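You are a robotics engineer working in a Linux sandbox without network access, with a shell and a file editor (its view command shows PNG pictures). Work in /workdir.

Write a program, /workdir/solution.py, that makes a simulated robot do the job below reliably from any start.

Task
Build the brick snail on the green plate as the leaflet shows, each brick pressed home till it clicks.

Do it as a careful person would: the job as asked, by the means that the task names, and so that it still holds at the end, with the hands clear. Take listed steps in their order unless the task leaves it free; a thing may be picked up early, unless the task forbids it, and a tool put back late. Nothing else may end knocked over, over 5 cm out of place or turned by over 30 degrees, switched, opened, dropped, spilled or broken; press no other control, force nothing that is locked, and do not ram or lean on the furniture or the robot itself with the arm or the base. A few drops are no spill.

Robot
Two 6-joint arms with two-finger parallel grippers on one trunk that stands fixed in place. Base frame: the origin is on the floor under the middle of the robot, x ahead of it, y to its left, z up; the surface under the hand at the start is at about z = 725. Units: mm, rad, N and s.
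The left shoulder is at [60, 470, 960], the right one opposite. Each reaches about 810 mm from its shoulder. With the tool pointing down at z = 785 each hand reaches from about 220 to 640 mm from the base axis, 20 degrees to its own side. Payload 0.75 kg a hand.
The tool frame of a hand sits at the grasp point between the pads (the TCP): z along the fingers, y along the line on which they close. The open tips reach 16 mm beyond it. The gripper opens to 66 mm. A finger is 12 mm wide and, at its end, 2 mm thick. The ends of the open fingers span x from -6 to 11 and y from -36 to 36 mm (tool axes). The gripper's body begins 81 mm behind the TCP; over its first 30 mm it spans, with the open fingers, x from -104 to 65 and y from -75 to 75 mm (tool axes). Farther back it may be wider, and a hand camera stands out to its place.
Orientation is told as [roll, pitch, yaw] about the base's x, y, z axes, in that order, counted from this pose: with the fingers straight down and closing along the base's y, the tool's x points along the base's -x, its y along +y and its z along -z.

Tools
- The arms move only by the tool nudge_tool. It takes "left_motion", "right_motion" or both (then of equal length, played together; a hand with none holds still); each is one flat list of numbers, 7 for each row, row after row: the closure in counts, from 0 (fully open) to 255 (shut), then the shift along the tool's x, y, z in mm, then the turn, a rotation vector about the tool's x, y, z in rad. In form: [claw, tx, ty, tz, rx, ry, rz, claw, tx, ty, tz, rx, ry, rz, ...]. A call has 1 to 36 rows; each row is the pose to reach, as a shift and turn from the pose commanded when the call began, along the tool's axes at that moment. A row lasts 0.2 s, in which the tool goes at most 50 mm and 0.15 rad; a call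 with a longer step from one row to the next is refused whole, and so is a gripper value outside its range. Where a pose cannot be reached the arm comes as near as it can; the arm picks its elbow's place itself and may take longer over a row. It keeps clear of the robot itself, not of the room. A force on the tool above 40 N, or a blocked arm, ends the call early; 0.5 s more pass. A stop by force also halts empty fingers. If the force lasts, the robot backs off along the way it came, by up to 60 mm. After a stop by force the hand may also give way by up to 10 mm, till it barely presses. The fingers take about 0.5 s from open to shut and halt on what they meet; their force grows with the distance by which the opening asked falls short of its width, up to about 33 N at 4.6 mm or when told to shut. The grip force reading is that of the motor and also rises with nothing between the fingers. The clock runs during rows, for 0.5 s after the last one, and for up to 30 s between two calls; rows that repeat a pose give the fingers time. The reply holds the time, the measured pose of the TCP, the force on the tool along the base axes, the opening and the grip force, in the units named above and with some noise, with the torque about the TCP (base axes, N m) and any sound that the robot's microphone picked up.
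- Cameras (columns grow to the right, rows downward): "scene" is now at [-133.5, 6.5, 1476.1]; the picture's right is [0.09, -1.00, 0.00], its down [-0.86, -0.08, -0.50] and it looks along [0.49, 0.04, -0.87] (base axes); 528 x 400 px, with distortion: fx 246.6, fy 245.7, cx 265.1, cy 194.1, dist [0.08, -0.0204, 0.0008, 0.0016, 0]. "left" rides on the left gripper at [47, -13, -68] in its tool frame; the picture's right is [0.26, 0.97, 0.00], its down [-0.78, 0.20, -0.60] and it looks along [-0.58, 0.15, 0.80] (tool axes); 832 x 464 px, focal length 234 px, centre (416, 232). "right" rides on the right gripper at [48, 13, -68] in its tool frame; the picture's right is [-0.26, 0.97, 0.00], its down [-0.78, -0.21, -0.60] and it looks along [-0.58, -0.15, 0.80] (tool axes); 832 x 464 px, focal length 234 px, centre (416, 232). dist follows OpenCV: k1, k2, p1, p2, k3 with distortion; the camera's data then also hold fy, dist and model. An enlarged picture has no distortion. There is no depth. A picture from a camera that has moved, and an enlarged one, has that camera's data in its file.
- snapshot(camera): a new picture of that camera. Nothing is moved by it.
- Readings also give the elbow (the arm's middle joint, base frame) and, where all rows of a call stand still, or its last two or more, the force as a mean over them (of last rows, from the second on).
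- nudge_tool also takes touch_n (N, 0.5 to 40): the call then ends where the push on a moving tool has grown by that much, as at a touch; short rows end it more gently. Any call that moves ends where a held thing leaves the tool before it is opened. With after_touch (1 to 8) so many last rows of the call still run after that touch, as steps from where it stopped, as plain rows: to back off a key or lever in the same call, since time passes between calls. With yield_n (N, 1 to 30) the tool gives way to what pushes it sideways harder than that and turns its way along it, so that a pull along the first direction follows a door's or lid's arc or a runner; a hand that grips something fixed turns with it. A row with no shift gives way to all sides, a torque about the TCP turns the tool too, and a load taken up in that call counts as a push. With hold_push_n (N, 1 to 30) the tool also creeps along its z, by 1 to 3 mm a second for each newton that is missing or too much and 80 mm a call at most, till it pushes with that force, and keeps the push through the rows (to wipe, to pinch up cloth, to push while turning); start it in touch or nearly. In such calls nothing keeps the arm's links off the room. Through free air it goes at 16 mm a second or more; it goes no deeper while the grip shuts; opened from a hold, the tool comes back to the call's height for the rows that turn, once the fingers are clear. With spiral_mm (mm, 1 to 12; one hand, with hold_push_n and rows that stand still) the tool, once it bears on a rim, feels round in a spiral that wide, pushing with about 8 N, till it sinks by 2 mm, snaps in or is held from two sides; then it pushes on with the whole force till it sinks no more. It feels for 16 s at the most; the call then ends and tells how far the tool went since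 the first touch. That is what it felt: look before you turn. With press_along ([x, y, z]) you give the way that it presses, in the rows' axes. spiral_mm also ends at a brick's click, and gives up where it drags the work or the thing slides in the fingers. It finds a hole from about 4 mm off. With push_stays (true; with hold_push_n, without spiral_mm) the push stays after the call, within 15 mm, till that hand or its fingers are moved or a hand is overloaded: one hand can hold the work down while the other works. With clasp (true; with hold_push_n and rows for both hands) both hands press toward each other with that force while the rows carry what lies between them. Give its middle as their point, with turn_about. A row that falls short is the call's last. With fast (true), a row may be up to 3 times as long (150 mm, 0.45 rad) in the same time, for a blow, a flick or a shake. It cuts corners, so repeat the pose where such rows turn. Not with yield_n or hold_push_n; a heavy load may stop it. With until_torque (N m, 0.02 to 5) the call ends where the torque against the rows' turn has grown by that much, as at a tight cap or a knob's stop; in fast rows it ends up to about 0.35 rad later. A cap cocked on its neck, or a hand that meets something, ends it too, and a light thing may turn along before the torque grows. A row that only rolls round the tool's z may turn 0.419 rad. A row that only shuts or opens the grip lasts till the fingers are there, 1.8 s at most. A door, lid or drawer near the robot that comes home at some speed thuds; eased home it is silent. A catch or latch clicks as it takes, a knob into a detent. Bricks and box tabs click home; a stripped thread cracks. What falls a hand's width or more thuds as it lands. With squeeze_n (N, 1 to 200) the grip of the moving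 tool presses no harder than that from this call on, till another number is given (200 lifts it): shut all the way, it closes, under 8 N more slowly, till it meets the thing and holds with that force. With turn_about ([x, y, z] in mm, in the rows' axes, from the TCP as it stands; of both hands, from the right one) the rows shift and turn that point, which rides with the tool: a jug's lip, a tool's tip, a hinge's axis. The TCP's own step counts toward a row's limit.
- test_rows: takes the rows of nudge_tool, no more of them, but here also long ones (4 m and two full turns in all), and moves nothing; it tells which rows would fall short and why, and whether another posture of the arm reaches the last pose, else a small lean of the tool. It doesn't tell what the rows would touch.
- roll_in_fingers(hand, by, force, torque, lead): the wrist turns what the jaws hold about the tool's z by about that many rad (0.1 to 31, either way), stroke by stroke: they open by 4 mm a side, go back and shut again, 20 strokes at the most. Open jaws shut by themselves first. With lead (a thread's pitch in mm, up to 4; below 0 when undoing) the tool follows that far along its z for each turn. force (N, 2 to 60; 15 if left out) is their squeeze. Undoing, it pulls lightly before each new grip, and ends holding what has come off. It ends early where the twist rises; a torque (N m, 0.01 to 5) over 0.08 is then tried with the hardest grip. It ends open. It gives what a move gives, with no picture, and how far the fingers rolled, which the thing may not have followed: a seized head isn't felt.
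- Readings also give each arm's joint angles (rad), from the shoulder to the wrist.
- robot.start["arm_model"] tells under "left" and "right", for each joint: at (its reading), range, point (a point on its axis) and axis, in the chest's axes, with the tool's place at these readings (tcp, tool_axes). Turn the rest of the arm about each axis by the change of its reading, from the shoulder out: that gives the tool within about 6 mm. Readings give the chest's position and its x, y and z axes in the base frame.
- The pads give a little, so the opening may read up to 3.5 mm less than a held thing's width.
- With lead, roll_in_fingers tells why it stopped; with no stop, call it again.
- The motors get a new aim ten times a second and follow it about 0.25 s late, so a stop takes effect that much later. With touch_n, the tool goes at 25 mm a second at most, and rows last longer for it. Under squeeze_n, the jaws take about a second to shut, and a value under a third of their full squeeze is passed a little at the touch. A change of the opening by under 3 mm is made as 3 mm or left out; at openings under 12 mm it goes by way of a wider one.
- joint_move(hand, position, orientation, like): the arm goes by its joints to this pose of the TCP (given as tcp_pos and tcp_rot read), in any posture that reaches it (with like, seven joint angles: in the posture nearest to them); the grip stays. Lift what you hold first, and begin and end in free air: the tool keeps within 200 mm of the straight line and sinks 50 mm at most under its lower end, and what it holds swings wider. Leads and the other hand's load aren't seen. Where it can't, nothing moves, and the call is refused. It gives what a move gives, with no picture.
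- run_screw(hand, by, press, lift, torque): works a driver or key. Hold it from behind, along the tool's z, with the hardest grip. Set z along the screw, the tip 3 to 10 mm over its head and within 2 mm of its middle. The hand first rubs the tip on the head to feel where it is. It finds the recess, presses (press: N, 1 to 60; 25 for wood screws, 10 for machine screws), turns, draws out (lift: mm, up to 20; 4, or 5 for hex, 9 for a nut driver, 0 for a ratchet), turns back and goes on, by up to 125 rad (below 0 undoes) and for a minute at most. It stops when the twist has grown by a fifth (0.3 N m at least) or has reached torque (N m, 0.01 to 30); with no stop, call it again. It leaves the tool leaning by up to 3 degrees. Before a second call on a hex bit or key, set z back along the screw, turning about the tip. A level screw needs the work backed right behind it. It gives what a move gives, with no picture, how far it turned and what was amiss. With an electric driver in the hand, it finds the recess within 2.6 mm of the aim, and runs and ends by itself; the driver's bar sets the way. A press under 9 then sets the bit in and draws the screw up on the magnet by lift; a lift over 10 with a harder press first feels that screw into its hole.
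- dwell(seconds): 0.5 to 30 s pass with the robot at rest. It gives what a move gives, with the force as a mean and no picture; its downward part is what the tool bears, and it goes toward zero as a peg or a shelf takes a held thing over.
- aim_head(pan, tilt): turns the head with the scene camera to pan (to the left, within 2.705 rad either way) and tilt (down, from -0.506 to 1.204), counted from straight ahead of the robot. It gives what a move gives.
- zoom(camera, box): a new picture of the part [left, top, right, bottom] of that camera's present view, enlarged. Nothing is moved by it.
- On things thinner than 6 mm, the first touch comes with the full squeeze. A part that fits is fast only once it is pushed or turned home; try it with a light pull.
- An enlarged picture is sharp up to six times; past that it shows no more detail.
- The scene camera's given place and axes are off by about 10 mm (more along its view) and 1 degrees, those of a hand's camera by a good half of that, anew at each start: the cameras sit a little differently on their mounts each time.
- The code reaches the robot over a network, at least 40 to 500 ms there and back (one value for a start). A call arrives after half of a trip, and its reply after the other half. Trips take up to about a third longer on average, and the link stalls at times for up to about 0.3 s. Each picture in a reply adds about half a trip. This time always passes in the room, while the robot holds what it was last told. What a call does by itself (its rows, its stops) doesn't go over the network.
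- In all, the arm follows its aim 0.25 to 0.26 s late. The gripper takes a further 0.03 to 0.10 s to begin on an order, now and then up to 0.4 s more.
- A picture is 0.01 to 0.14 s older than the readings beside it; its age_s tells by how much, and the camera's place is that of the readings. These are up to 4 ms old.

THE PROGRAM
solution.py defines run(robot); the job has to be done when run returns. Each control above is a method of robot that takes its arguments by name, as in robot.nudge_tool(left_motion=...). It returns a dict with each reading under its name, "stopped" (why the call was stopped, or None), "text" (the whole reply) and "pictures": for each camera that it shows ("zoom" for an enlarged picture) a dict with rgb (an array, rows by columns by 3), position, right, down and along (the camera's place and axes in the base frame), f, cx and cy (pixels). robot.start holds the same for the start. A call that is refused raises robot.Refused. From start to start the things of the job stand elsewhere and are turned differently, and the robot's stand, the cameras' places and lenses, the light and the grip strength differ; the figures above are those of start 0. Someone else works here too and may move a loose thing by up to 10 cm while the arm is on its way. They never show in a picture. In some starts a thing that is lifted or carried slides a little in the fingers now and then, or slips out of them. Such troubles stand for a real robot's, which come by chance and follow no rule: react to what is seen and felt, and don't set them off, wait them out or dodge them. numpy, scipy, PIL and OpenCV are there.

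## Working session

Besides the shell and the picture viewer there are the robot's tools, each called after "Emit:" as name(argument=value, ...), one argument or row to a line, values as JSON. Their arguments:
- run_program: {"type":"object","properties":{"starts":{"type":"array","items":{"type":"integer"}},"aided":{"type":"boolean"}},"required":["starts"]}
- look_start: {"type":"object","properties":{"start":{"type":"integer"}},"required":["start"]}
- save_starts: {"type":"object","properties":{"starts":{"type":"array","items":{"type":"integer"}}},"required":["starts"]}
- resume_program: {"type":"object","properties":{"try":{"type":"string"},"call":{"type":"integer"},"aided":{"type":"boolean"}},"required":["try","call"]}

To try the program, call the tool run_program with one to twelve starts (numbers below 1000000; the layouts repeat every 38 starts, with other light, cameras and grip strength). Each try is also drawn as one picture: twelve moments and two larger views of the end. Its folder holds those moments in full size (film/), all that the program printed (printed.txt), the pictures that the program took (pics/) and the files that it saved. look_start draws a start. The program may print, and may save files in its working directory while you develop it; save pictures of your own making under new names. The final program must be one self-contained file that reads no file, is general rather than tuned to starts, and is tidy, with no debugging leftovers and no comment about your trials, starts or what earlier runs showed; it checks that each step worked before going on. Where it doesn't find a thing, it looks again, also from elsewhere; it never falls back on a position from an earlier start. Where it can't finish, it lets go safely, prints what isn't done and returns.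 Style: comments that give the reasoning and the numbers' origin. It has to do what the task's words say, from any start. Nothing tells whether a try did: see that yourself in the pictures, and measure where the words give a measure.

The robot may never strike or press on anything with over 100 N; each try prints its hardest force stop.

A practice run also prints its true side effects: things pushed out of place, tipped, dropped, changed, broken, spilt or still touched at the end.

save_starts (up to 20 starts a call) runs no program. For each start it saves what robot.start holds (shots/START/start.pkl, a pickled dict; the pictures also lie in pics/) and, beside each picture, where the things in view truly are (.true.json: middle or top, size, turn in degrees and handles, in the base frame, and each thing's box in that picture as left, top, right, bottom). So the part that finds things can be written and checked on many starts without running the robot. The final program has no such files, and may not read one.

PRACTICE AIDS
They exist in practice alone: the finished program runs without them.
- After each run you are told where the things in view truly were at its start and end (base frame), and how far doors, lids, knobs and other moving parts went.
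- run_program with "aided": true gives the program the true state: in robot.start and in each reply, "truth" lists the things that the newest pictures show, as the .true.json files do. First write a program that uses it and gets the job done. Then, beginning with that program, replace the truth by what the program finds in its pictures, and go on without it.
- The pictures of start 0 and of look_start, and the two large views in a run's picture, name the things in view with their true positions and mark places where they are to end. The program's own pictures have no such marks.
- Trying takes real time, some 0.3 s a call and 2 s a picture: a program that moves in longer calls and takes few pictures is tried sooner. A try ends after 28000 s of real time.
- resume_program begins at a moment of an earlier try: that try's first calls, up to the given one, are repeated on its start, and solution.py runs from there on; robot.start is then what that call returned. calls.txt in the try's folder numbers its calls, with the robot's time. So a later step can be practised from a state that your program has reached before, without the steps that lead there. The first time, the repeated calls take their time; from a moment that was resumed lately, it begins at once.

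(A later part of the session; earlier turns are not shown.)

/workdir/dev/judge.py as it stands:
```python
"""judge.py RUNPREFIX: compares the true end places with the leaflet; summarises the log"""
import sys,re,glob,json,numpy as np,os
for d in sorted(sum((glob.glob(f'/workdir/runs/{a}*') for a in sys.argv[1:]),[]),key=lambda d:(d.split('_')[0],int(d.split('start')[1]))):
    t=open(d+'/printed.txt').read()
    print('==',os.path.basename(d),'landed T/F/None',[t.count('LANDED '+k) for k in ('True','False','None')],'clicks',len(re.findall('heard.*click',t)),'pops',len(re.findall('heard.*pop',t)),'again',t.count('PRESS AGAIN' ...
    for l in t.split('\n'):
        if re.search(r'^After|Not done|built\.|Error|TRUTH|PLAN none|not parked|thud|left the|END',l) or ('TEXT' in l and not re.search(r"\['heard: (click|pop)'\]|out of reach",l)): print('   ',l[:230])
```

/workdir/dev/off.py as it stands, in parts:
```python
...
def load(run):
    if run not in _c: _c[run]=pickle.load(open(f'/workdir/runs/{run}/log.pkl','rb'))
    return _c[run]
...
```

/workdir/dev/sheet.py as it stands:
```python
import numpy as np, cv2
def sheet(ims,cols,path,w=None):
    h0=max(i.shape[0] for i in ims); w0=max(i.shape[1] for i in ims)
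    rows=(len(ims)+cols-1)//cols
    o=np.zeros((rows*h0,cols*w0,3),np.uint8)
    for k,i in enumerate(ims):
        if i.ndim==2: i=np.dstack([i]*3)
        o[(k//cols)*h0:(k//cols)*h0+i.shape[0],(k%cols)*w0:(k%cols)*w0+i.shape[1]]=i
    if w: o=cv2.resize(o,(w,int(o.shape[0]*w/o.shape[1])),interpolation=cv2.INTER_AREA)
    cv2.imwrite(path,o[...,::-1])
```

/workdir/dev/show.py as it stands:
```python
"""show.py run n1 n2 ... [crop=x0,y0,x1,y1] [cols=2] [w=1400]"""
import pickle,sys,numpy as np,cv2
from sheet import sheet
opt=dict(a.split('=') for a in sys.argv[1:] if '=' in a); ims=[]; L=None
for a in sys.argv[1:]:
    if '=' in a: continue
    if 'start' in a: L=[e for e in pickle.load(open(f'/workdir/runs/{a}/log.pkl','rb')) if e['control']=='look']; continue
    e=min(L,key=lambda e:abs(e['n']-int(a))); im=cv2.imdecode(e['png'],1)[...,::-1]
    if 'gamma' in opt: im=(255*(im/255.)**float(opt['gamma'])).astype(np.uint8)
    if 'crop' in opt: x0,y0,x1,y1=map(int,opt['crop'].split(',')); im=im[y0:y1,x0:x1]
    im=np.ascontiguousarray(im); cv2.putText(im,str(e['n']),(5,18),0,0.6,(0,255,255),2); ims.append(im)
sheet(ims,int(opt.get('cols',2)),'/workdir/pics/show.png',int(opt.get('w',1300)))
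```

Emit:
run_program(
  starts=[0,3,4,6,8,9,10,14],
  aided=true,
)

```text
start 0: the program ran to its end; ended at 845 s after 803 calls; force stops 3, the hardest at 45 N; side effects: none; picture: runs/013_start0/film.png
truly, at the start (base frame, mm): green base plate middle [343.0, -115.0, 730.0], turned -167.0 degrees; yellow two-by-four brick middle [226.0, -302.0, 742.0], turned -80.0 degrees; yellow two-by-four brick middle [267.0, 310.0, 737.0], turned 5.0 degrees; red two-by-four brick middle [356.0, 299.0, 737.0], turned 178.0 degrees; orange two-by-two sloped brick middle [291.0, -343.0, 742.0], turned -83.0 degrees; orange two-by-two sloped brick middle [402.0, 117.0, 742.0], turned -90.0 degrees; red two-by-two building tile middle [285.0, -277.0, 733.0], turned -82.0 degrees; yellow two-by-two brick middle [334.0, 114.0, 742.0], turned 96.0 degrees; yellow two-by-two brick middle [235.0, -381.0, 742.0], turned 97.0 degrees; black round brick middle [382.0, 206.0, 742.0], turned -92.0 degrees; black round brick middle [417.0, 202.0, 742.0], turned 36.0 degrees; white brick tray middle [345.0, 147.0, 732.0], turned -88.0 degrees; grey brick tray middle [300.0, -315.0, 732.0], turned -83.0 degrees; brick snail leaflet middle [707.0, -209.0, 858.0], turned -86.0 degrees
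truly, at the end (base frame, mm): green base plate middle [306.0, -117.0, 730.0], turned -168.0 degrees; yellow two-by-four brick middle [338.0, -111.0, 743.0], turned -168.0 degrees; yellow two-by-four brick middle [275.0, -124.0, 743.0], turned 12.0 degrees; red two-by-four brick middle [291.0, -121.0, 762.0], turned -168.0 degrees; orange two-by-two sloped brick middle [275.0, -124.0, 781.0], turned -168.0 degrees; orange two-by-two sloped brick middle [306.0, -117.0, 782.0], turned 12.0 degrees; red two-by-two building tile middle [290.0, -121.0, 792.0], turned -79.0 degrees; yellow two-by-two brick middle [353.0, -108.0, 782.0], turned 102.0 degrees; yellow two-by-two brick middle [353.0, -108.0, 762.0], turned 102.0 degrees; black round brick middle [359.0, -98.0, 801.0], turned 8.0 degrees; black round brick middle [363.0, -114.0, 801.0], turned 138.0 degrees; grey brick tray middle [300.0, -315.0, 732.0], turned -83.0 degrees; white brick tray middle [345.0, 147.0, 732.0], turned -88.0 degrees
    push 8 [-0.62 -1.44  0.52 -0.71 -0.48 -0.  ] 4.8 14.4
[797 836s]   sight 0.76 0.73 REL [-0.02 -0.25  0.44 -0.85 -0.34 -0.  ] F 4.8 plate [ 307.9 -117.6  725.     0.2    0.3   11.2] H [-0.   0.3 25.3]
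[797 836s]   LANDED True
[801 841s]   inspect 0.85 0.76 [ 0.01  0.01 -0.08 -0.11 -0.29 -0.  ]
[801 841s] BUILT 10 home 10
The snail is built.
[802 845s] END real 1591 ALL TEN RIGHT
                                                                                                                                                                                                                                                                                                                                                                                                                                                                                                                                                                                                                                                                                                                                                                                                                                                                                                                                                                                                                                                                                                                                                                                                                                                                                                                                                                                                                                                                                                                                                                                                                                                                                                                                                                                                                                                                                                                                                                                                                                                                                                                                                                                    
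ALL TEN RIGHT

start 3: the program ran to its end; ended at 673 s after 584 calls; force stops 0; side effects: none; picture: runs/013_start3/film.png
truly, at the start (base frame, mm): green base plate middle [404.0, 14.0, 730.0], turned 154.0 degrees; yellow two-by-four brick middle [317.0, -196.0, 742.0], turned -85.0 degrees; yellow two-by-four brick middle [428.0, 313.0, 742.0], turned 10.0 degrees; red two-by-four brick middle [324.0, 421.0, 737.0], turned -17.0 degrees; orange two-by-two sloped brick middle [379.0, -243.0, 742.0], turned -88.0 degrees; orange two-by-two sloped brick middle [451.0, 211.0, 742.0], turned -96.0 degrees; red two-by-two building tile middle [379.0, -176.0, 733.0], turned -87.0 degrees; yellow two-by-two brick middle [382.0, 216.0, 742.0], turned 89.0 degrees; yellow two-by-two brick middle [319.0, -276.0, 742.0], turned 92.0 degrees; black round brick middle [485.0, 288.0, 742.0], turned -140.0 degrees; black round brick middle [348.0, 310.0, 742.0], turned 8.0 degrees; grey brick tray middle [390.0, -216.0, 732.0], turned -88.0 degrees; white brick tray middle [396.0, 248.0, 732.0], turned -95.0 degrees; brick snail leaflet middle [749.0, 29.0, 858.0], turned -83.0 degrees
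truly, at the end (base frame, mm): green base plate middle [395.0, 29.0, 730.0], turned 155.0 degrees; yellow two-by-four brick middle [366.0, 43.0, 743.0], turned 155.0 degrees; yellow two-by-four brick middle [424.0, 16.0, 743.0], turned -25.0 degrees; red two-by-four brick middle [409.0, 22.0, 762.0], turned -25.0 degrees; orange two-by-two sloped brick middle [395.0, 29.0, 781.0], turned 155.0 degrees; orange two-by-two sloped brick middle [424.0, 16.0, 781.0], turned -25.0 degrees; red two-by-two building tile middle [409.0, 22.0, 792.0], turned 65.0 degrees; yellow two-by-two brick middle [351.0, 50.0, 762.0], turned 65.0 degrees; yellow two-by-two brick middle [351.0, 50.0, 782.0], turned 65.0 degrees; black round brick middle [347.0, 60.0, 801.0], turned 105.0 degrees; black round brick middle [341.0, 46.0, 801.0], turned -107.0 degrees; white brick tray middle [396.0, 248.0, 732.0], turned -95.0 degrees; grey brick tray middle [390.0, -216.0, 732.0], turned -88.0 degrees
64s]      push 9 [ 0.34 -1.23  0.1  -0.46 -0.62  0.  ] 5.7 14.6
[578 664s]   sight 0.68 0.74 REL [ 0.09 -0.43  0.29 -0.56 -0.65  0.  ] F 5.7 plate [394.9  23.4 724.9   0.3   0.2 155. ] H [ 2.3  0.  23.4]
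[578 664s]   LANDED True
[582 668s]   inspect 0.65 0.72 [ 0.04 -0.02 -0.34  0.15 -0.37  0.  ]
[582 668s] BUILT 10 home 10
The snail is built.
[583 673s] END real 1194 ALL TEN RIGHT
                                                                                                                                                                                                                                                                                                                                                                                                                                                                                                                                                                                                                                                                                                                                                                                                                                                                                                                                                                                                                                                                                                                                                                                                                                                                                                                                                                                                                                                                                                                                                                                                                                                                                                                                                                                                                                                                                                                                                                                                                                                                                                                                                                                    
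ALL TEN RIGHT

start 4: the program ran to its end; ended at 524 s after 491 calls; force stops 0; side effects: none; picture: runs/013_start4/film.png
truly, at the start (base frame, mm): green base plate middle [319.0, 79.0, 730.0], turned 129.0 degrees; yellow two-by-four brick middle [313.0, -147.0, 742.0], turned -78.0 degrees; yellow two-by-four brick middle [426.0, 356.0, 742.0], turned 66.0 degrees; red two-by-four brick middle [301.0, 488.0, 737.0], turned -79.0 degrees; orange two-by-two sloped brick middle [380.0, -187.0, 742.0], turned -81.0 degrees; orange two-by-two sloped brick middle [549.0, 434.0, 737.0], turned 16.0 degrees; red two-by-two building tile middle [372.0, -121.0, 733.0], turned -80.0 degrees; yellow two-by-two brick middle [389.0, 282.0, 742.0], turned 94.0 degrees; yellow two-by-two brick middle [325.0, -227.0, 742.0], turned 99.0 degrees; black round brick middle [269.0, 346.0, 737.0], turned 42.0 degrees; black round brick middle [424.0, 442.0, 737.0], turned -157.0 degrees; white brick tray middle [400.0, 315.0, 732.0], turned -90.0 degrees; grey brick tray middle [388.0, -159.0, 732.0], turned -81.0 degrees; brick snail leaflet middle [739.0, 117.0, 858.0], turned -70.0 degrees
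truly, at the end (base frame, mm): green base plate middle [314.0, 92.0, 730.0], turned 130.0 degrees; yellow two-by-four brick middle [293.0, 116.0, 743.0], turned -50.0 degrees; yellow two-by-four brick middle [335.0, 67.0, 743.0], turned -50.0 degrees; red two-by-four brick middle [324.0, 80.0, 762.0], turned 130.0 degrees; orange two-by-two sloped brick middle [314.0, 92.0, 781.0], turned 130.0 degrees; orange two-by-two sloped brick middle [335.0, 68.0, 781.0], turned -50.0 degrees; red two-by-two building tile middle [324.0, 80.0, 792.0], turned -140.0 degrees; yellow two-by-two brick middle [283.0, 129.0, 762.0], turned 40.0 degrees; yellow two-by-two brick middle [283.0, 129.0, 782.0], turned 40.0 degrees; black round brick middle [284.0, 140.0, 801.0], turned -99.0 degrees; black round brick middle [272.0, 130.0, 801.0], turned 66.0 degrees; white brick tray middle [400.0, 315.0, 732.0], turned -90.0 degrees; grey brick tray middle [388.0, -159.0, 732.0], turned -81.0 degrees
14s]      push 10 [ 0.64  0.39  0.43  0.29 -0.12 -0.  ] 5.6 14.4
[485 514s]   sight 0.56 0.74 REL [ 0.12 -0.43  0.53  0.11 -0.2  -0.  ] F 5.6 plate [309.2  98.1 725.    0.4  -0.2 129.9] H [ 0.5 -0.  25.8]
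[485 514s]   LANDED True
[489 518s]   inspect 0.75 0.73 [ 0.01 -0.02 -0.03  0.04 -0.16 -0.  ]
[489 518s] BUILT 10 home 10
The snail is built.
[490 523s] END real 907 ALL TEN RIGHT
                                                                                                                                                                                                                                                                                                                                                                                                                                                                                                                                                                                                                                                                                                                                                                                                                                                                                                                                                                                                                                                                                                                                                                                                                                                                                                                                                                                                                                                                                                                                                                                                                                                                                                                                                                                                                                                                                                                                                                                                                                                                                                                                                                                    
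ALL TEN RIGHT

start 6: the program ran to its end; ended at 675 s after 451 calls; force stops 1, the hardest at 44 N; side effects: none; picture: runs/013_start6/film.png
truly, at the start (base frame, mm): green base plate middle [382.0, -72.0, 730.0], turned 87.0 degrees; yellow two-by-four brick middle [309.0, -314.0, 742.0], turned -67.0 degrees; yellow two-by-four brick middle [319.0, 321.0, 737.0], turned 47.0 degrees; red two-by-four brick middle [406.0, 306.0, 737.0], turned 138.0 degrees; orange two-by-two sloped brick middle [382.0, -341.0, 742.0], turned -70.0 degrees; orange two-by-two sloped brick middle [551.0, 183.0, 737.0], turned 50.0 degrees; red two-by-two building tile middle [362.0, -277.0, 733.0], turned -69.0 degrees; yellow two-by-two brick middle [382.0, 118.0, 742.0], turned 97.0 degrees; yellow two-by-two brick middle [335.0, -390.0, 742.0], turned 109.0 degrees; black round brick middle [445.0, 228.0, 742.0], turned -59.0 degrees; black round brick middle [445.0, 182.0, 742.0], turned 131.0 degrees; white brick tray middle [392.0, 151.0, 732.0], turned -87.0 degrees; grey brick tray middle [385.0, -311.0, 732.0], turned -70.0 degrees
truly, at the end (base frame, mm): green base plate middle [282.0, -83.0, 730.0], turned 88.0 degrees; yellow two-by-four brick middle [283.0, -51.0, 743.0], turned -92.0 degrees; yellow two-by-four brick middle [281.0, -114.0, 743.0], turned 88.0 degrees; red two-by-four brick middle [282.0, -66.0, 763.0], turned 88.0 degrees; orange two-by-two sloped brick middle [282.0, -50.0, 782.0], turned 88.0 degrees; orange two-by-two sloped brick middle [281.0, -82.0, 782.0], turned -93.0 degrees; red two-by-two building tile middle [282.0, -66.0, 792.0], turned -2.0 degrees; yellow two-by-two brick middle [382.0, 118.0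, 742.0], turned 97.0 degrees; yellow two-by-two brick middle [335.0, -390.0, 742.0], turned 109.0 degrees; black round brick middle [445.0, 228.0, 742.0], turned -59.0 degrees; black round brick middle [445.0, 182.0, 742.0], turned 131.0 degrees; grey brick tray middle [385.0, -311.0, 732.0], turned -70.0 degrees; white brick tray middle [392.0, 151.0, 732.0], turned -87.0 degrees
ge []
[449 671s] PLAN none slope orange []
After 4 bricks: none is to be had
Not done: orange slope, red tile, yellow square, yellow square, black round, black round
[450 675s] END real 1127 WRONG [('yellow two-by-two', 48, 0), ('yellow two-by-two', 48, 0), ('black', 56, -8), ('black', 56, 8)]
                                                                                                                                                                                                                                                                                                                                                                                                                                                                                                                                                                                                                                                                                                                                                                                                                                                                                                                                                                                                                                                                                                                                                                                                                                                                                                                                                                                                                                                                                                                                                                                                                                                                                                                                                                                        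                                                                                                                                                                                                                                                                                                                                                                                            
WRONG [('yellow two-by-two', 48, 0), ('yellow two-by-two', 48, 0), ('black', 56, -8), ('black', 56, 8)]

start 8: the program ran to its end; ended at 679 s after 620 calls; force stops 0; side effects: none; picture: runs/013_start8/film.png
truly, at the start (base frame, mm): green base plate middle [404.0, -129.0, 730.0], turned -96.0 degrees; yellow two-by-four brick middle [328.0, -343.0, 742.0], turned -87.0 degrees; yellow two-by-four brick middle [480.0, 153.0, 742.0], turned 99.0 degrees; red two-by-four brick middle [405.0, 280.0, 737.0], turned 134.0 degrees; orange two-by-two sloped brick middle [388.0, -392.0, 742.0], turned -90.0 degrees; orange two-by-two sloped brick middle [553.0, 77.0, 737.0], turned 7.0 degrees; red two-by-two building tile middle [390.0, -325.0, 733.0], turned -89.0 degrees; yellow two-by-two brick middle [389.0, 82.0, 742.0], turned 94.0 degrees; yellow two-by-two brick middle [327.0, -423.0, 742.0], turned 90.0 degrees; black round brick middle [273.0, 228.0, 737.0], turned -47.0 degrees; black round brick middle [315.0, 279.0, 737.0], turned 175.0 degrees; grey brick tray middle [400.0, -365.0, 732.0], turned -90.0 degrees; white brick tray middle [400.0, 115.0, 732.0], turned -90.0 degrees
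truly, at the end (base frame, mm): green base plate middle [398.0, -134.0, 730.0], turned -94.0 degrees; yellow two-by-four brick middle [395.0, -166.0, 743.0], turned -94.0 degrees; yellow two-by-four brick middle [400.0, -102.0, 743.0], turned 86.0 degrees; red two-by-four brick middle [396.0, -150.0, 762.0], turned 86.0 degrees; orange two-by-two sloped brick middle [395.0, -166.0, 782.0], turned -94.0 degrees; orange two-by-two sloped brick middle [398.0, -134.0, 782.0], turned 86.0 degrees; red two-by-two building tile middle [396.0, -150.0, 792.0], turned -4.0 degrees; yellow two-by-two brick middle [401.0, -86.0, 781.0], turned 176.0 degrees; yellow two-by-two brick middle [401.0, -86.0, 762.0], turned 176.0 degrees; black round brick middle [394.0, -78.0, 801.0], turned -53.0 degrees; black round brick middle [410.0, -79.0, 801.0], turned 171.0 degrees; grey brick tray middle [400.0, -365.0, 732.0], turned -90.0 degrees
'heard: click']
[612 670s]      push 27 [-1.88  2.14 -3.05  0.45 -0.11 -0.  ] 20.8 14.9
[613 671s]      push 3 [-1.89  2.24 -2.85  0.45 -0.11 -0.  ] 7.2 14.9
[614 672s]      push 3 [-2.46  2.61 -2.74  0.5  -0.05 -0.  ] -0.2 14.9
[618 675s]   inspect 0.78 0.72 [ 0.03 -0.05 -0.4   0.18  0.24 -0.  ]
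[618 675s] BUILT 10 home 10
The snail is built.
[619 679s] END real 1189 ALL TEN RIGHT
                                                                                                                                                                                                                                                                                                                                                                                                                                                                                                                                                                                                                                                                                                                                                                                                                                                                                                                                                                                                                                                                                                                                                                                                                                                                                                                                                                                                                                                                                                                                                                                                                                                                                                                                                                                                                                                                                                                                                                                                                                                                                                                                                                                    
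ALL TEN RIGHT

start 9: the program ran to its end; ended at 129 s after 67 calls; force stops 0; side effects: none; picture: runs/013_start9/film.png
truly, at the start (base frame, mm): green base plate middle [436.0, 107.0, 730.0], turned -32.0 degrees; yellow two-by-four brick middle [314.0, -158.0, 742.0], turned -80.0 degrees; yellow two-by-four brick middle [434.0, 343.0, 742.0], turned -172.0 degrees; red two-by-four brick middle [349.0, 482.0, 737.0], turned 165.0 degrees; orange two-by-two sloped brick middle [380.0, -199.0, 742.0], turned -83.0 degrees; orange two-by-two sloped brick middle [487.0, 253.0, 742.0], turned 75.0 degrees; red two-by-two building tile middle [374.0, -132.0, 733.0], turned -81.0 degrees; yellow two-by-two brick middle [389.0, 282.0, 742.0], turned 94.0 degrees; yellow two-by-two brick middle [324.0, -237.0, 742.0], turned 97.0 degrees; black round brick middle [272.0, 445.0, 737.0], turned -17.0 degrees; black round brick middle [366.0, 367.0, 742.0], turned 65.0 degrees; white brick tray middle [400.0, 315.0, 732.0], turned -90.0 degrees; grey brick tray middle [389.0, -171.0, 732.0], turned -83.0 degrees; brick snail leaflet middle [743.0, 14.0, 858.0], turned -105.0 degrees
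truly, at the end (base frame, mm): green base plate middle [436.0, 107.0, 730.0], turned -32.0 degrees; yellow two-by-four brick middle [314.0, -158.0, 742.0], turned -80.0 degrees; yellow two-by-four brick middle [434.0, 343.0, 742.0], turned -172.0 degrees; red two-by-four brick middle [349.0, 482.0, 737.0], turned 165.0 degrees; orange two-by-two sloped brick middle [380.0, -199.0, 742.0], turned -83.0 degrees; orange two-by-two sloped brick middle [487.0, 253.0, 742.0], turned 75.0 degrees; red two-by-two building tile middle [374.0, -132.0, 733.0], turned -81.0 degrees; yellow two-by-two brick middle [389.0, 282.0, 742.0], turned 94.0 degrees; yellow two-by-two brick middle [324.0, -237.0, 742.0], turned 97.0 degrees; black round brick middle [272.0, 445.0, 737.0], turned -17.0 degrees; black round brick middle [366.0, 367.0, 742.0], turned 65.0 degrees; white brick tray middle [400.0, 315.0, 732.0], turned -90.0 degrees; grey brick tray middle [389.0, -171.0, 732.0], turned -83.0 degrees
ge', 0, 0), ('red two-by-two', -16, 0), ('yellow two-by-two', 48, 0), ('yellow two-by-two', 48, 0), ('black', 56, -8), ('black', 56, 8)]
                                                                                                                                                                                                                                                                                                                                                                                                                                                                                                                                                                                                                                                                                                                                                                                                                                                                                                                                                                                                                                                                                                                                                                                                                                                                                                     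                                                                                                                                                                                                                                                                                                                                                                                                                                                                                                                                                                                                                                                                                                                                                                                                                                                                               
WRONG [('yellow two-by-four', -32, 0), ('yellow two-by-four', 32, 0), ('red two-by-four', -16, 0), ('orange', -32, 0), ('orange', 0, 0), ('red two-by-two', -16, 0), ('yellow two-by-two', 48, 0), ('yellow two-by-two', 48, 0), ('black', 56, -8), ('black', 56, 8)]

start 10: the program ran to its end; ended at 517 s after 415 calls; force stops 0; side effects: none; picture: runs/013_start10/film.png
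truly, at the start (base frame, mm): green base plate middle [354.0, 60.0, 730.0], turned -169.0 degrees; yellow two-by-four brick middle [285.0, -223.0, 742.0], turned -70.0 degrees; yellow two-by-four brick middle [393.0, 314.0, 742.0], turned -87.0 degrees; red two-by-four brick middle [465.0, 410.0, 737.0], turned 97.0 degrees; orange two-by-two sloped brick middle [357.0, -253.0, 742.0], turned -73.0 degrees; orange two-by-two sloped brick middle [475.0, 190.0, 742.0], turned -3.0 degrees; red two-by-two building tile middle [340.0, -188.0, 733.0], turned -72.0 degrees; yellow two-by-two brick middle [389.0, 232.0, 742.0], turned 94.0 degrees; yellow two-by-two brick middle [308.0, -300.0, 742.0], turned 107.0 degrees; black round brick middle [483.0, 313.0, 742.0], turned -50.0 degrees; black round brick middle [338.0, 275.0, 742.0], turned 157.0 degrees; grey brick tray middle [361.0, -224.0, 732.0], turned -73.0 degrees; white brick tray middle [400.0, 265.0, 732.0], turned -90.0 degrees
truly, at the end (base frame, mm): green base plate middle [365.0, 76.0, 730.0], turned -168.0 degrees; yellow two-by-four brick middle [334.0, 70.0, 743.0], turned -168.0 degrees; yellow two-by-four brick middle [396.0, 83.0, 743.0], turned 12.0 degrees; red two-by-four brick middle [381.0, 79.0, 762.0], turned -168.0 degrees; orange two-by-two sloped brick middle [365.0, 76.0, 782.0], turned -168.0 degrees; orange two-by-two sloped brick middle [396.0, 83.0, 781.0], turned 12.0 degrees; red two-by-two building tile middle [375.0, 74.0, 796.0], turned -69.0 degrees; yellow two-by-two brick middle [389.0, 232.0, 742.0], turned 94.0 degrees; yellow two-by-two brick middle [308.0, -300.0, 742.0], turned 107.0 degrees; black round brick middle [483.0, 313.0, 742.0], turned -50.0 degrees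; black round brick middle [338.0, 275.0, 742.0], turned 157.0 degrees; white brick tray middle [400.0, 265.0, 732.0], turned -90.0 degrees; grey brick tray middle [361.0, -224.0, 732.0], turned -73.0 degrees
]
After 5 bricks: none is to be had
Not done: red tile, yellow square, yellow square, black round, black round
[414 516s] END real 884 WRONG [('red two-by-two', -16, 0), ('yellow two-by-two', 48, 0), ('yellow two-by-two', 48, 0), ('black', 56, -8), ('black', 56, 8)]
                                                                                                                                                                                                                                                                                                                                                                                                                                                                                                                                                                                                                                                                                                                                                                                                                                                                                                                                                                                                                                                                                                                                                                                                                                                                                                                                                                                                                                                                                                                                                                                                                                                                                                                                                                                                                                                                                                                                                                                                    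                                                                                                                                                                                
WRONG [('red two-by-two', -16, 0), ('yellow two-by-two', 48, 0), ('yellow two-by-two', 48, 0), ('black', 56, -8), ('black', 56, 8)]

start 14: the program ran to its end; ended at 546 s after 438 calls; force stops 0; side effects: none; picture: runs/013_start14/film.png
truly, at the start (base frame, mm): green base plate middle [377.0, 34.0, 730.0], turned 100.0 degrees; yellow two-by-four brick middle [333.0, -188.0, 742.0], turned -85.0 degrees; yellow two-by-four brick middle [347.0, 289.0, 742.0], turned -57.0 degrees; red two-by-four brick middle [475.0, 283.0, 742.0], turned 111.0 degrees; orange two-by-two sloped brick middle [394.0, -236.0, 742.0], turned -88.0 degrees; orange two-by-two sloped brick middle [627.0, 295.0, 737.0], turned 134.0 degrees; red two-by-two building tile middle [395.0, -169.0, 733.0], turned -87.0 degrees; yellow two-by-two brick middle [383.0, 214.0, 742.0], turned 95.0 degrees; yellow two-by-two brick middle [335.0, -268.0, 742.0], turned 91.0 degrees; black round brick middle [275.0, 443.0, 737.0], turned -135.0 degrees; black round brick middle [384.0, 381.0, 737.0], turned -38.0 degrees; grey brick tray middle [406.0, -208.0, 732.0], turned -88.0 degrees; white brick tray middle [394.0, 247.0, 732.0], turned -89.0 degrees; brick snail leaflet middle [740.0, -56.0, 858.0], turned -110.0 degrees
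truly, at the end (base frame, mm): green base plate middle [371.0, 36.0, 730.0], turned 101.0 degrees; yellow two-by-four brick middle [365.0, 68.0, 743.0], turned 101.0 degrees; yellow two-by-four brick middle [377.0, 5.0, 743.0], turned -79.0 degrees; red two-by-four brick middle [374.0, 21.0, 762.0], turned 101.0 degrees; orange two-by-two sloped brick middle [377.0, 5.0, 782.0], turned -79.0 degrees; orange two-by-two sloped brick middle [371.0, 36.0, 782.0], turned 101.0 degrees; red two-by-two building tile middle [374.0, 21.0, 792.0], turned 11.0 degrees; yellow two-by-two brick middle [361.0, 84.0, 762.0], turned 11.0 degrees; yellow two-by-two brick middle [361.0, 84.0, 782.0], turned 11.0 degrees; black round brick middle [352.0, 90.0, 801.0], turned 56.0 degrees; black round brick middle [368.0, 93.0, 801.0], turned 154.0 degrees; white brick tray middle [394.0, 247.0, 732.0], turned -89.0 degrees; grey brick tray middle [406.0, -208.0, 732.0], turned -88.0 degrees
33s]      push 10 [ 1.57  0.21  0.93 -0.63 -0.71 -0.  ] 5.6 14.3
[431 533s]   sight 0.57 0.73 REL [ 0.16 -0.89  0.99 -0.81 -0.51 -0.  ] F 5.6 plate [374.5  41.9 724.7   0.1  -0.1 101.3] H [ 1.1 -0.1 23. ]
[431 533s]   LANDED True
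[435 539s]   inspect 0.78 0.72 [ 0.02 -0.03 -0.21  0.11  0.01  0.  ]
[435 539s] BUILT 10 home 10
The snail is built.
[437 545s] END real 963 ALL TEN RIGHT
                                                                                                                                                                                                                                                                                                                                                                                                                                                                                                                                                                                                                                                                                                                                                                                                                                                                                                                                                                                                                                                                                                                                                                                                                                                                                                                                                                                                                                                                                                                                                                                                                                                                                                                                                                                                                                                                                                                                                                                                                                                                                                                                                                                    
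ALL TEN RIGHT
```

```bash
cd /workdir/dev; python3 judge.py 013 | cut -c1-200 | grep -v "TRUTH" | uniq
```

```text
== 013_start0 landed T/F/None [10, 12, 1] clicks 10 pops 0 again 1 relays 7 missed 0
    [173 173s] TEXT ['stopped in row 2 (right hand): the force on the tool passed its limit at 40 N (the readings are from after the stop); the commanded pose is now the measured one']
    [348 348s] TEXT ['stopped in row 2 (left hand): the force on the tool passed its limit at 45 N (the readings are from after the stop); the commanded pose is now the measured one']
    After 4 bricks: stopped in row 2 (left hand): the force on the tool passed its limit at 45 N (the readings are from after the stop); the commanded pose is now the measured one
    After 5 bricks: the hand's camera doesn't find the plate
    [519 542s] TEXT ['heard: click', 'stopped in row 2 (right hand): the force on the tool passed its limit at 40 N (the readings are from after the stop); the commanded pose is now the measured one']
    The snail is built.
    [802 845s] END real 1591 ALL TEN RIGHT
== 013_start3 landed T/F/None [10, 5, 0] clicks 10 pops 0 again 1 relays 4 missed 0
    The snail is built.
    [583 673s] END real 1194 ALL TEN RIGHT
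== 013_start4 landed T/F/None [10, 2, 0] clicks 10 pops 0 again 0 relays 3 missed 1
    The snail is built.
    [490 523s] END real 907 ALL TEN RIGHT
== 013_start6 landed T/F/None [5, 4, 1] clicks 6 pops 1 again 1 relays 2 missed 0
    After 5 bricks: the hand's camera doesn't find the plate
    [349 463s] TEXT ['stopped in row 4 (right hand): the force on the tool passed its limit at 44 N (the readings are from after the stop); the commanded pose is now the measured one']
    After 5 bricks: stopped in row 4 (right hand): the force on the tool passed its limit at 44 N (the readings are from after the stop); the commanded pose is now the measured one
    [355 472s] TEXT ['heard: pop, pop']
    After 4 bricks: the orange slope brick has come off
    [376 508s] PLAN none slope orange []
    [389 543s] PLAN none slope orange []
    After 4 bricks: none is to be had
    [396 549s] PLAN none slope orange []
    [409 586s] PLAN none slope orange []
    After 4 bricks: none is to be had
    [416 592s] PLAN none slope orange []
    [429 629s] PLAN none slope orange []
    After 4 bricks: none is to be had
    [436 635s] PLAN none slope orange []
    [449 671s] PLAN none slope orange []
    After 4 bricks: none is to be had
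    Not done: orange slope, red tile, yellow square, yellow square, black round, black round
    [450 675s] END real 1127 WRONG [('yellow two-by-two', 48, 0), ('yellow two-by-two', 48, 0), ('black', 56, -8), ('black', 56, 8)]
== 013_start8 landed T/F/None [10, 5, 0] clicks 10 pops 0 again 0 relays 6 missed 0
    The snail is built.
    [619 679s] END real 1189 ALL TEN RIGHT
== 013_start9 landed T/F/None [0, 0, 0] clicks 0 pops 0 again 0 relays 0 missed 0
    After 0 bricks: the right camera doesn't make out its fingers
    Not done: yellow long, yellow long, red long, orange slope, orange slope, red tile, yellow square, yellow square, black round, black round
    [66 128s] END real 175 WRONG [('yellow two-by-four', -32, 0), ('yellow two-by-four', 32, 0), ('red two-by-four', -16, 0), ('orange', -32, 0), ('orange', 0, 0), ('red two-by-two', -16, 0), ('yellow
== 013_start10 landed T/F/None [6, 5, 0] clicks 5 pops 0 again 0 relays 0 missed 0
    After 5 bricks: the brick has left the fingers
    [340 371s] PLAN none tile red []
    [353 403s] PLAN none tile red []
    After 5 bricks: none is to be had
    [360 408s] PLAN none tile red []
    [373 440s] PLAN none tile red []
    After 5 bricks: none is to be had
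    [380 444s] PLAN none tile red []
    [393 476s] PLAN none tile red []
    After 5 bricks: none is to be had
    [400 481s] PLAN none tile red []
    [413 513s] PLAN none tile red []
    After 5 bricks: none is to be had
    Not done: red tile, yellow square, yellow square, black round, black round
    [414 516s] END real 884 WRONG [('red two-by-two', -16, 0), ('yellow two-by-two', 48, 0), ('yellow two-by-two', 48, 0), ('black', 56, -8), ('black', 56, 8)]
== 013_start14 landed T/F/None [10, 0, 0] clicks 10 pops 0 again 0 relays 2 missed 0
    The snail is built.
    [437 545s] END real 963 ALL TEN RIGHT
```

```bash
cd /workdir && echo START6; awk -F'[][ ]' '$2>=300 && $2<=372' runs/013_start6/printed.txt | cut -c1-175; echo START10; awk -F'[][ ]' '$2>=310 && $2<=336' runs/013_start10/printed.txt | cut -c1-175; cd dev; python3 - <<'E'
from off import *
for r,a,b in (('013_start6',300,372),('013_start10',310,336),('013_start9',0,30)):
    print([ (e['n'],round(e['f'])) for e in load(r) if e['control']=='look' and a<=e['n']<b])
E
```

```text
START6
[300 406s]   sight 0.84 0.87 REL [49.58 -2.97 42.04  0.08  0.93 -0.12] F 0.2 plate [375.3 -57.  725.4   0.1  -0.1 -93.4] H [ 0.4 -0.  17. ]
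[300 406s]   slant [ 0.12 -0.43]
[303 411s]   sight 0.80 0.73 REL [ 2.7  -8.18 23.79  0.16 -0.95  0.33] F 1.1 plate [374.2 -57.1 725.   -0.   -0.3 -93.5] H [ 0.4 -0.1 16.8]
[306 414s]   sight 0.86 0.75 REL [ 4.69 -8.51 22.76  0.   -2.08  0.4 ] F 1.1 plate [374.4 -57.1 725.   -0.   -0.3 -93.5] H [ 0.5 -0.1 16.5]
[309 417s]   sight 0.89 0.75 REL [ 4.01 -8.48 22.59 -0.07 -1.1   0.21] F 1.3 plate [374.1 -57.  725.1  -0.1  -0.2 -93.5] H [ 0.7  0.  16.3]
[311 420s]   sight 0.91 0.80 REL [ 1.6  -4.3  14.56 -0.33 -1.33  0.25] F 1.3 plate [374.2 -57.  725.1   0.   -0.4 -93.5] H [ 0.7  0.1 16.1]
[313 421s]   sight 0.92 0.78 REL [ 0.21 -1.82 11.2  -0.35 -1.35  0.29] F 0.5 plate [374.  -57.  725.1   0.   -0.3 -93.5] H [ 0.8  0.  16.2]
[315 423s]   sight 0.91 0.79 REL [-1.08 -0.96  9.53 -0.16 -1.03  0.33] F 2.4 plate [374.1 -57.1 724.8   0.   -0.3 -93.5] H [ 0.7  0.1 16.2]
[317 425s]   sight 0.90 0.79 REL [-1.33 -0.13  5.3  -0.13 -1.13  0.25] F 3.1 plate [374.  -57.  725.3   0.   -0.3 -93.5] H [ 0.8  0.1 16.1]
[319 426s]   sight 0.91 0.78 REL [-1.48  0.04  5.35 -0.16 -1.13  0.21] F 5.7 plate [374.1 -56.9 725.3   0.   -0.3 -93.5] H [ 0.8  0.1 16.1]
[321 428s]   sight 0.91 0.78 REL [-1.79  0.08  4.76 -0.03 -1.55  0.17] F 8.5 plate [374.2 -56.8 725.1   0.   -0.4 -93.5] H [ 0.8  0.1 16.1]
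[321 428s]   LANDED False
[322 430s]   slant [-0.39 -0.22]
[325 432s]   sight 0.89 0.77 REL [-9.29 -3.45 25.63  0.59  0.09  0.34] F 3.2 plate [373.8 -57.  725.    0.   -0.3 -93.5] H [ 0.8  0.  16. ]
[327 434s]   sight 0.88 0.80 REL [-5.14 -2.53 16.55  0.52  0.04  0.35] F 2.4 plate [373.8 -57.2 724.8  -0.1  -0.3 -93.5] H [ 0.9  0.1 16. ]
[329 436s]   sight 0.83 0.79 REL [-2.64 -0.37  9.65  0.52 -0.11  0.34] F 2.0 plate [374.1 -57.1 725.3  -0.1  -0.3 -93.4] H [ 0.9  0.1 16. ]
[331 438s]   sight 0.90 0.80 REL [-0.11 -0.14  6.74  0.23 -0.37  0.3 ] F 2.8 plate [374.1 -56.9 725.    0.   -0.2 -93.5] H [ 0.8  0.1 16. ]
[333 440s]   sight 0.89 0.79 REL [ 0.26 -0.27  4.71  0.16 -0.54  0.37] F 1.7 plate [373.9 -56.7 725.1   0.   -0.3 -93.5] H [ 0.9  0.1 16. ]
[335 442s]      push 7 [-0.31  0.1   3.46  0.38 -0.2   0.25] 10.0 30.8
[336 442s]   sight 0.74 0.80 REL [ 0.85 -0.34  3.77 -0.07  1.38  0.22] F 10.0 plate [374.5 -56.  725.1   0.   -0.2 -93.4] H [ 1.4  0.2 15.5]
[336 442s]   LANDED False
[337 444s]   slant [-0.39 -0.22]
[340 447s]   sight 0.84 0.21 REL [-7.91 -5.18 23.78  0.32  0.24  0.21] F 1.7 plate [374.5 -56.  725.1   0.   -0.2 -93.4] H [ 0.8  0.  16.2]
[340 447s]   LANDED None
[343 451s] TRUTH at trouble [('yellow two-by-four bri', [378.0, -87.0, 788.0]), ('yellow two-by-four bri', [375.0, -151.0, 790.0]), ('red two-by-four brick', [377.0, -103.0, 8
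[346 459s] TEXT ['heard: click']
[349 463s] TEXT ['stopped in row 4 (right hand): the force on the tool passed its limit at 44 N (the readings are from after the stop); the commanded pose is now the measured 
[349 463s] TRUTH at trouble [('yellow two-by-four bri', [287.0, -74.0, 743.0]), ('yellow two-by-four bri', [284.0, -138.0, 743.0]), ('red two-by-four brick', [286.0, -90.0, 76
[355 472s] TEXT ['heard: pop, pop']
[365 483s] SURVEY [279.8 -73.4 725.   -0.   -0.  -93.2] [('sqy', 332, -385, 727, 0.81), ('sqy', 383, 126, 727, 0.8), ('rob', 447, 235, 727, 0.74), ('rob', 445, 189, 727, 0.73)
[365 483s] PRESS AGAIN Step(kind='slope', colour='orange', x=0, y=0, layer=2, turn=0)
[369 500s]   inspect 0.29 0.65 None
[369 500s] BUILT 4 home 4
[369 500s] TRUTH at trouble [('yellow two-by-four bri', [283.0, -51.0, 743.0]), ('yellow two-by-four bri', [281.0, -114.0, 743.0]), ('red two-by-four brick', [282.0, -66.0, 76
START10
[310 344s]   sight 0.84 0.75 REL [ 9.81  2.42 21.54  0.48 -0.61 -0.15] F 1.9 plate [ 361.6   55.3  725.5    0.1   -0.3 -168.3] H [ 2.2 -0.2 19.5]
[312 346s]   sight 0.86 0.70 REL [ 3.72 -2.57 16.09  0.46 -0.41 -0.3 ] F 0.5 plate [ 362.2   55.   725.3    0.    -0.1 -168.3] H [ 2.3 -0.1 19.3]
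[314 347s]   sight 0.84 0.70 REL [ 0.87 -0.98 12.8   0.17 -0.24 -0.44] F 1.7 plate [ 362.1   55.3  725.3   -0.     0.1 -168.2] H [ 2.3 -0.1 19.3]
[316 348s]   sight 0.83 0.71 REL [ 1.22  0.7   7.76 -0.41 -0.19 -0.15] F 2.7 plate [ 361.6   55.2  725.6    0.1   -0.7 -168.4] H [ 2.3 -0.1 19.3]
[318 350s]   sight 0.79 0.73 REL [ 1.43  1.51  3.34 -0.17 -0.12 -0.05] F 2.0 plate [ 361.7   55.3  725.5    0.1   -0.6 -168.4] H [ 2.1 -0.3 19.7]
[320 351s]   sight 0.83 0.73 REL [ 0.35 -0.41  3.62  0.25 -0.11 -0.27] F 2.3 plate [ 361.8   55.2  725.2    0.    -0.  -168.2] H [ 2.2 -0.2 19.6]
[322 352s]   sight 0.83 0.72 REL [ 0.44 -0.44  3.68  0.27 -0.13 -0.26] F 3.1 plate [ 361.8   55.2  725.2    0.    -0.  -168.2] H [ 2.3 -0.2 19.5]
[324 355s]      push 9 [-1.53 -2.04  3.8   0.07 -0.01 -0.26] 7.5 30.6
[325 355s]   sight 0.84 0.72 REL [ 0.24 -0.68  3.69  0.28 -0.13 -0.31] F 7.5 plate [ 363.1   56.6  725.3    0.    -0.  -168.1] H [ 2.3 -0.1 19.4]
[325 355s]   LANDED True
[326 356s]      push 20 [ 0.1  -0.88  3.58  0.01  0.03 -0.2 ] 18.4 30.9
[327 357s]      push 26 [ 0.25 -0.51  3.05 -0.1  -0.13 -0.27] 27.4 30.9
[328 358s]      push 31 [ 0.4  -0.42  2.94 -0.11 -0.25 -0.39] 29.0 30.9
[329 360s]      push 35 [ 0.46 -0.36  2.62 -0.27 -0.36 -0.55] 31.7 30.9
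[330 361s]      push 38 [ 1.51  0.45  1.36 -0.2  -0.93 -1.  ] 34.3 30.9
[331 362s]      push 45 [  6.67   4.06 -11.78   0.65  -2.18  -0.91] 37.2 30.9
[332 363s]      push 3 [-7.83 -7.56 33.31 -2.67  2.58  0.07] -5.0 30.9
[333 365s] TRUTH at trouble [('yellow two-by-four bri', [334.0, 70.0, 743.0]), ('yellow two-by-four bri', [396.0, 83.0, 743.0]), ('red two-by-four brick', [381.0, 79.0, 762.0]
[(300, 234), (303, 340), (306, 340), (309, 338), (311, 312), (313, 302), (315, 295), (317, 284), (319, 283), (321, 282), (325, 320), (327, 304), (329, 293), (331, 290), (333, 285), (336, 282), (340, 317), (343, 234), (347, 487), (351, 462), (367, 234), (369, 343)]
[(310, 358), (312, 336), (314, 326), (316, 319), (318, 312), (320, 310), (322, 310), (325, 306)]
[(9, 234), (10, 234), (13, 234), (22, 234), (23, 234), (26, 234)]
```

```bash
cd /workdir/dev && python3 show.py 013_start6 336 340 343 369 013_start10 318 325 013_start9 13 26 cols=2
```

```text
(no output)
```

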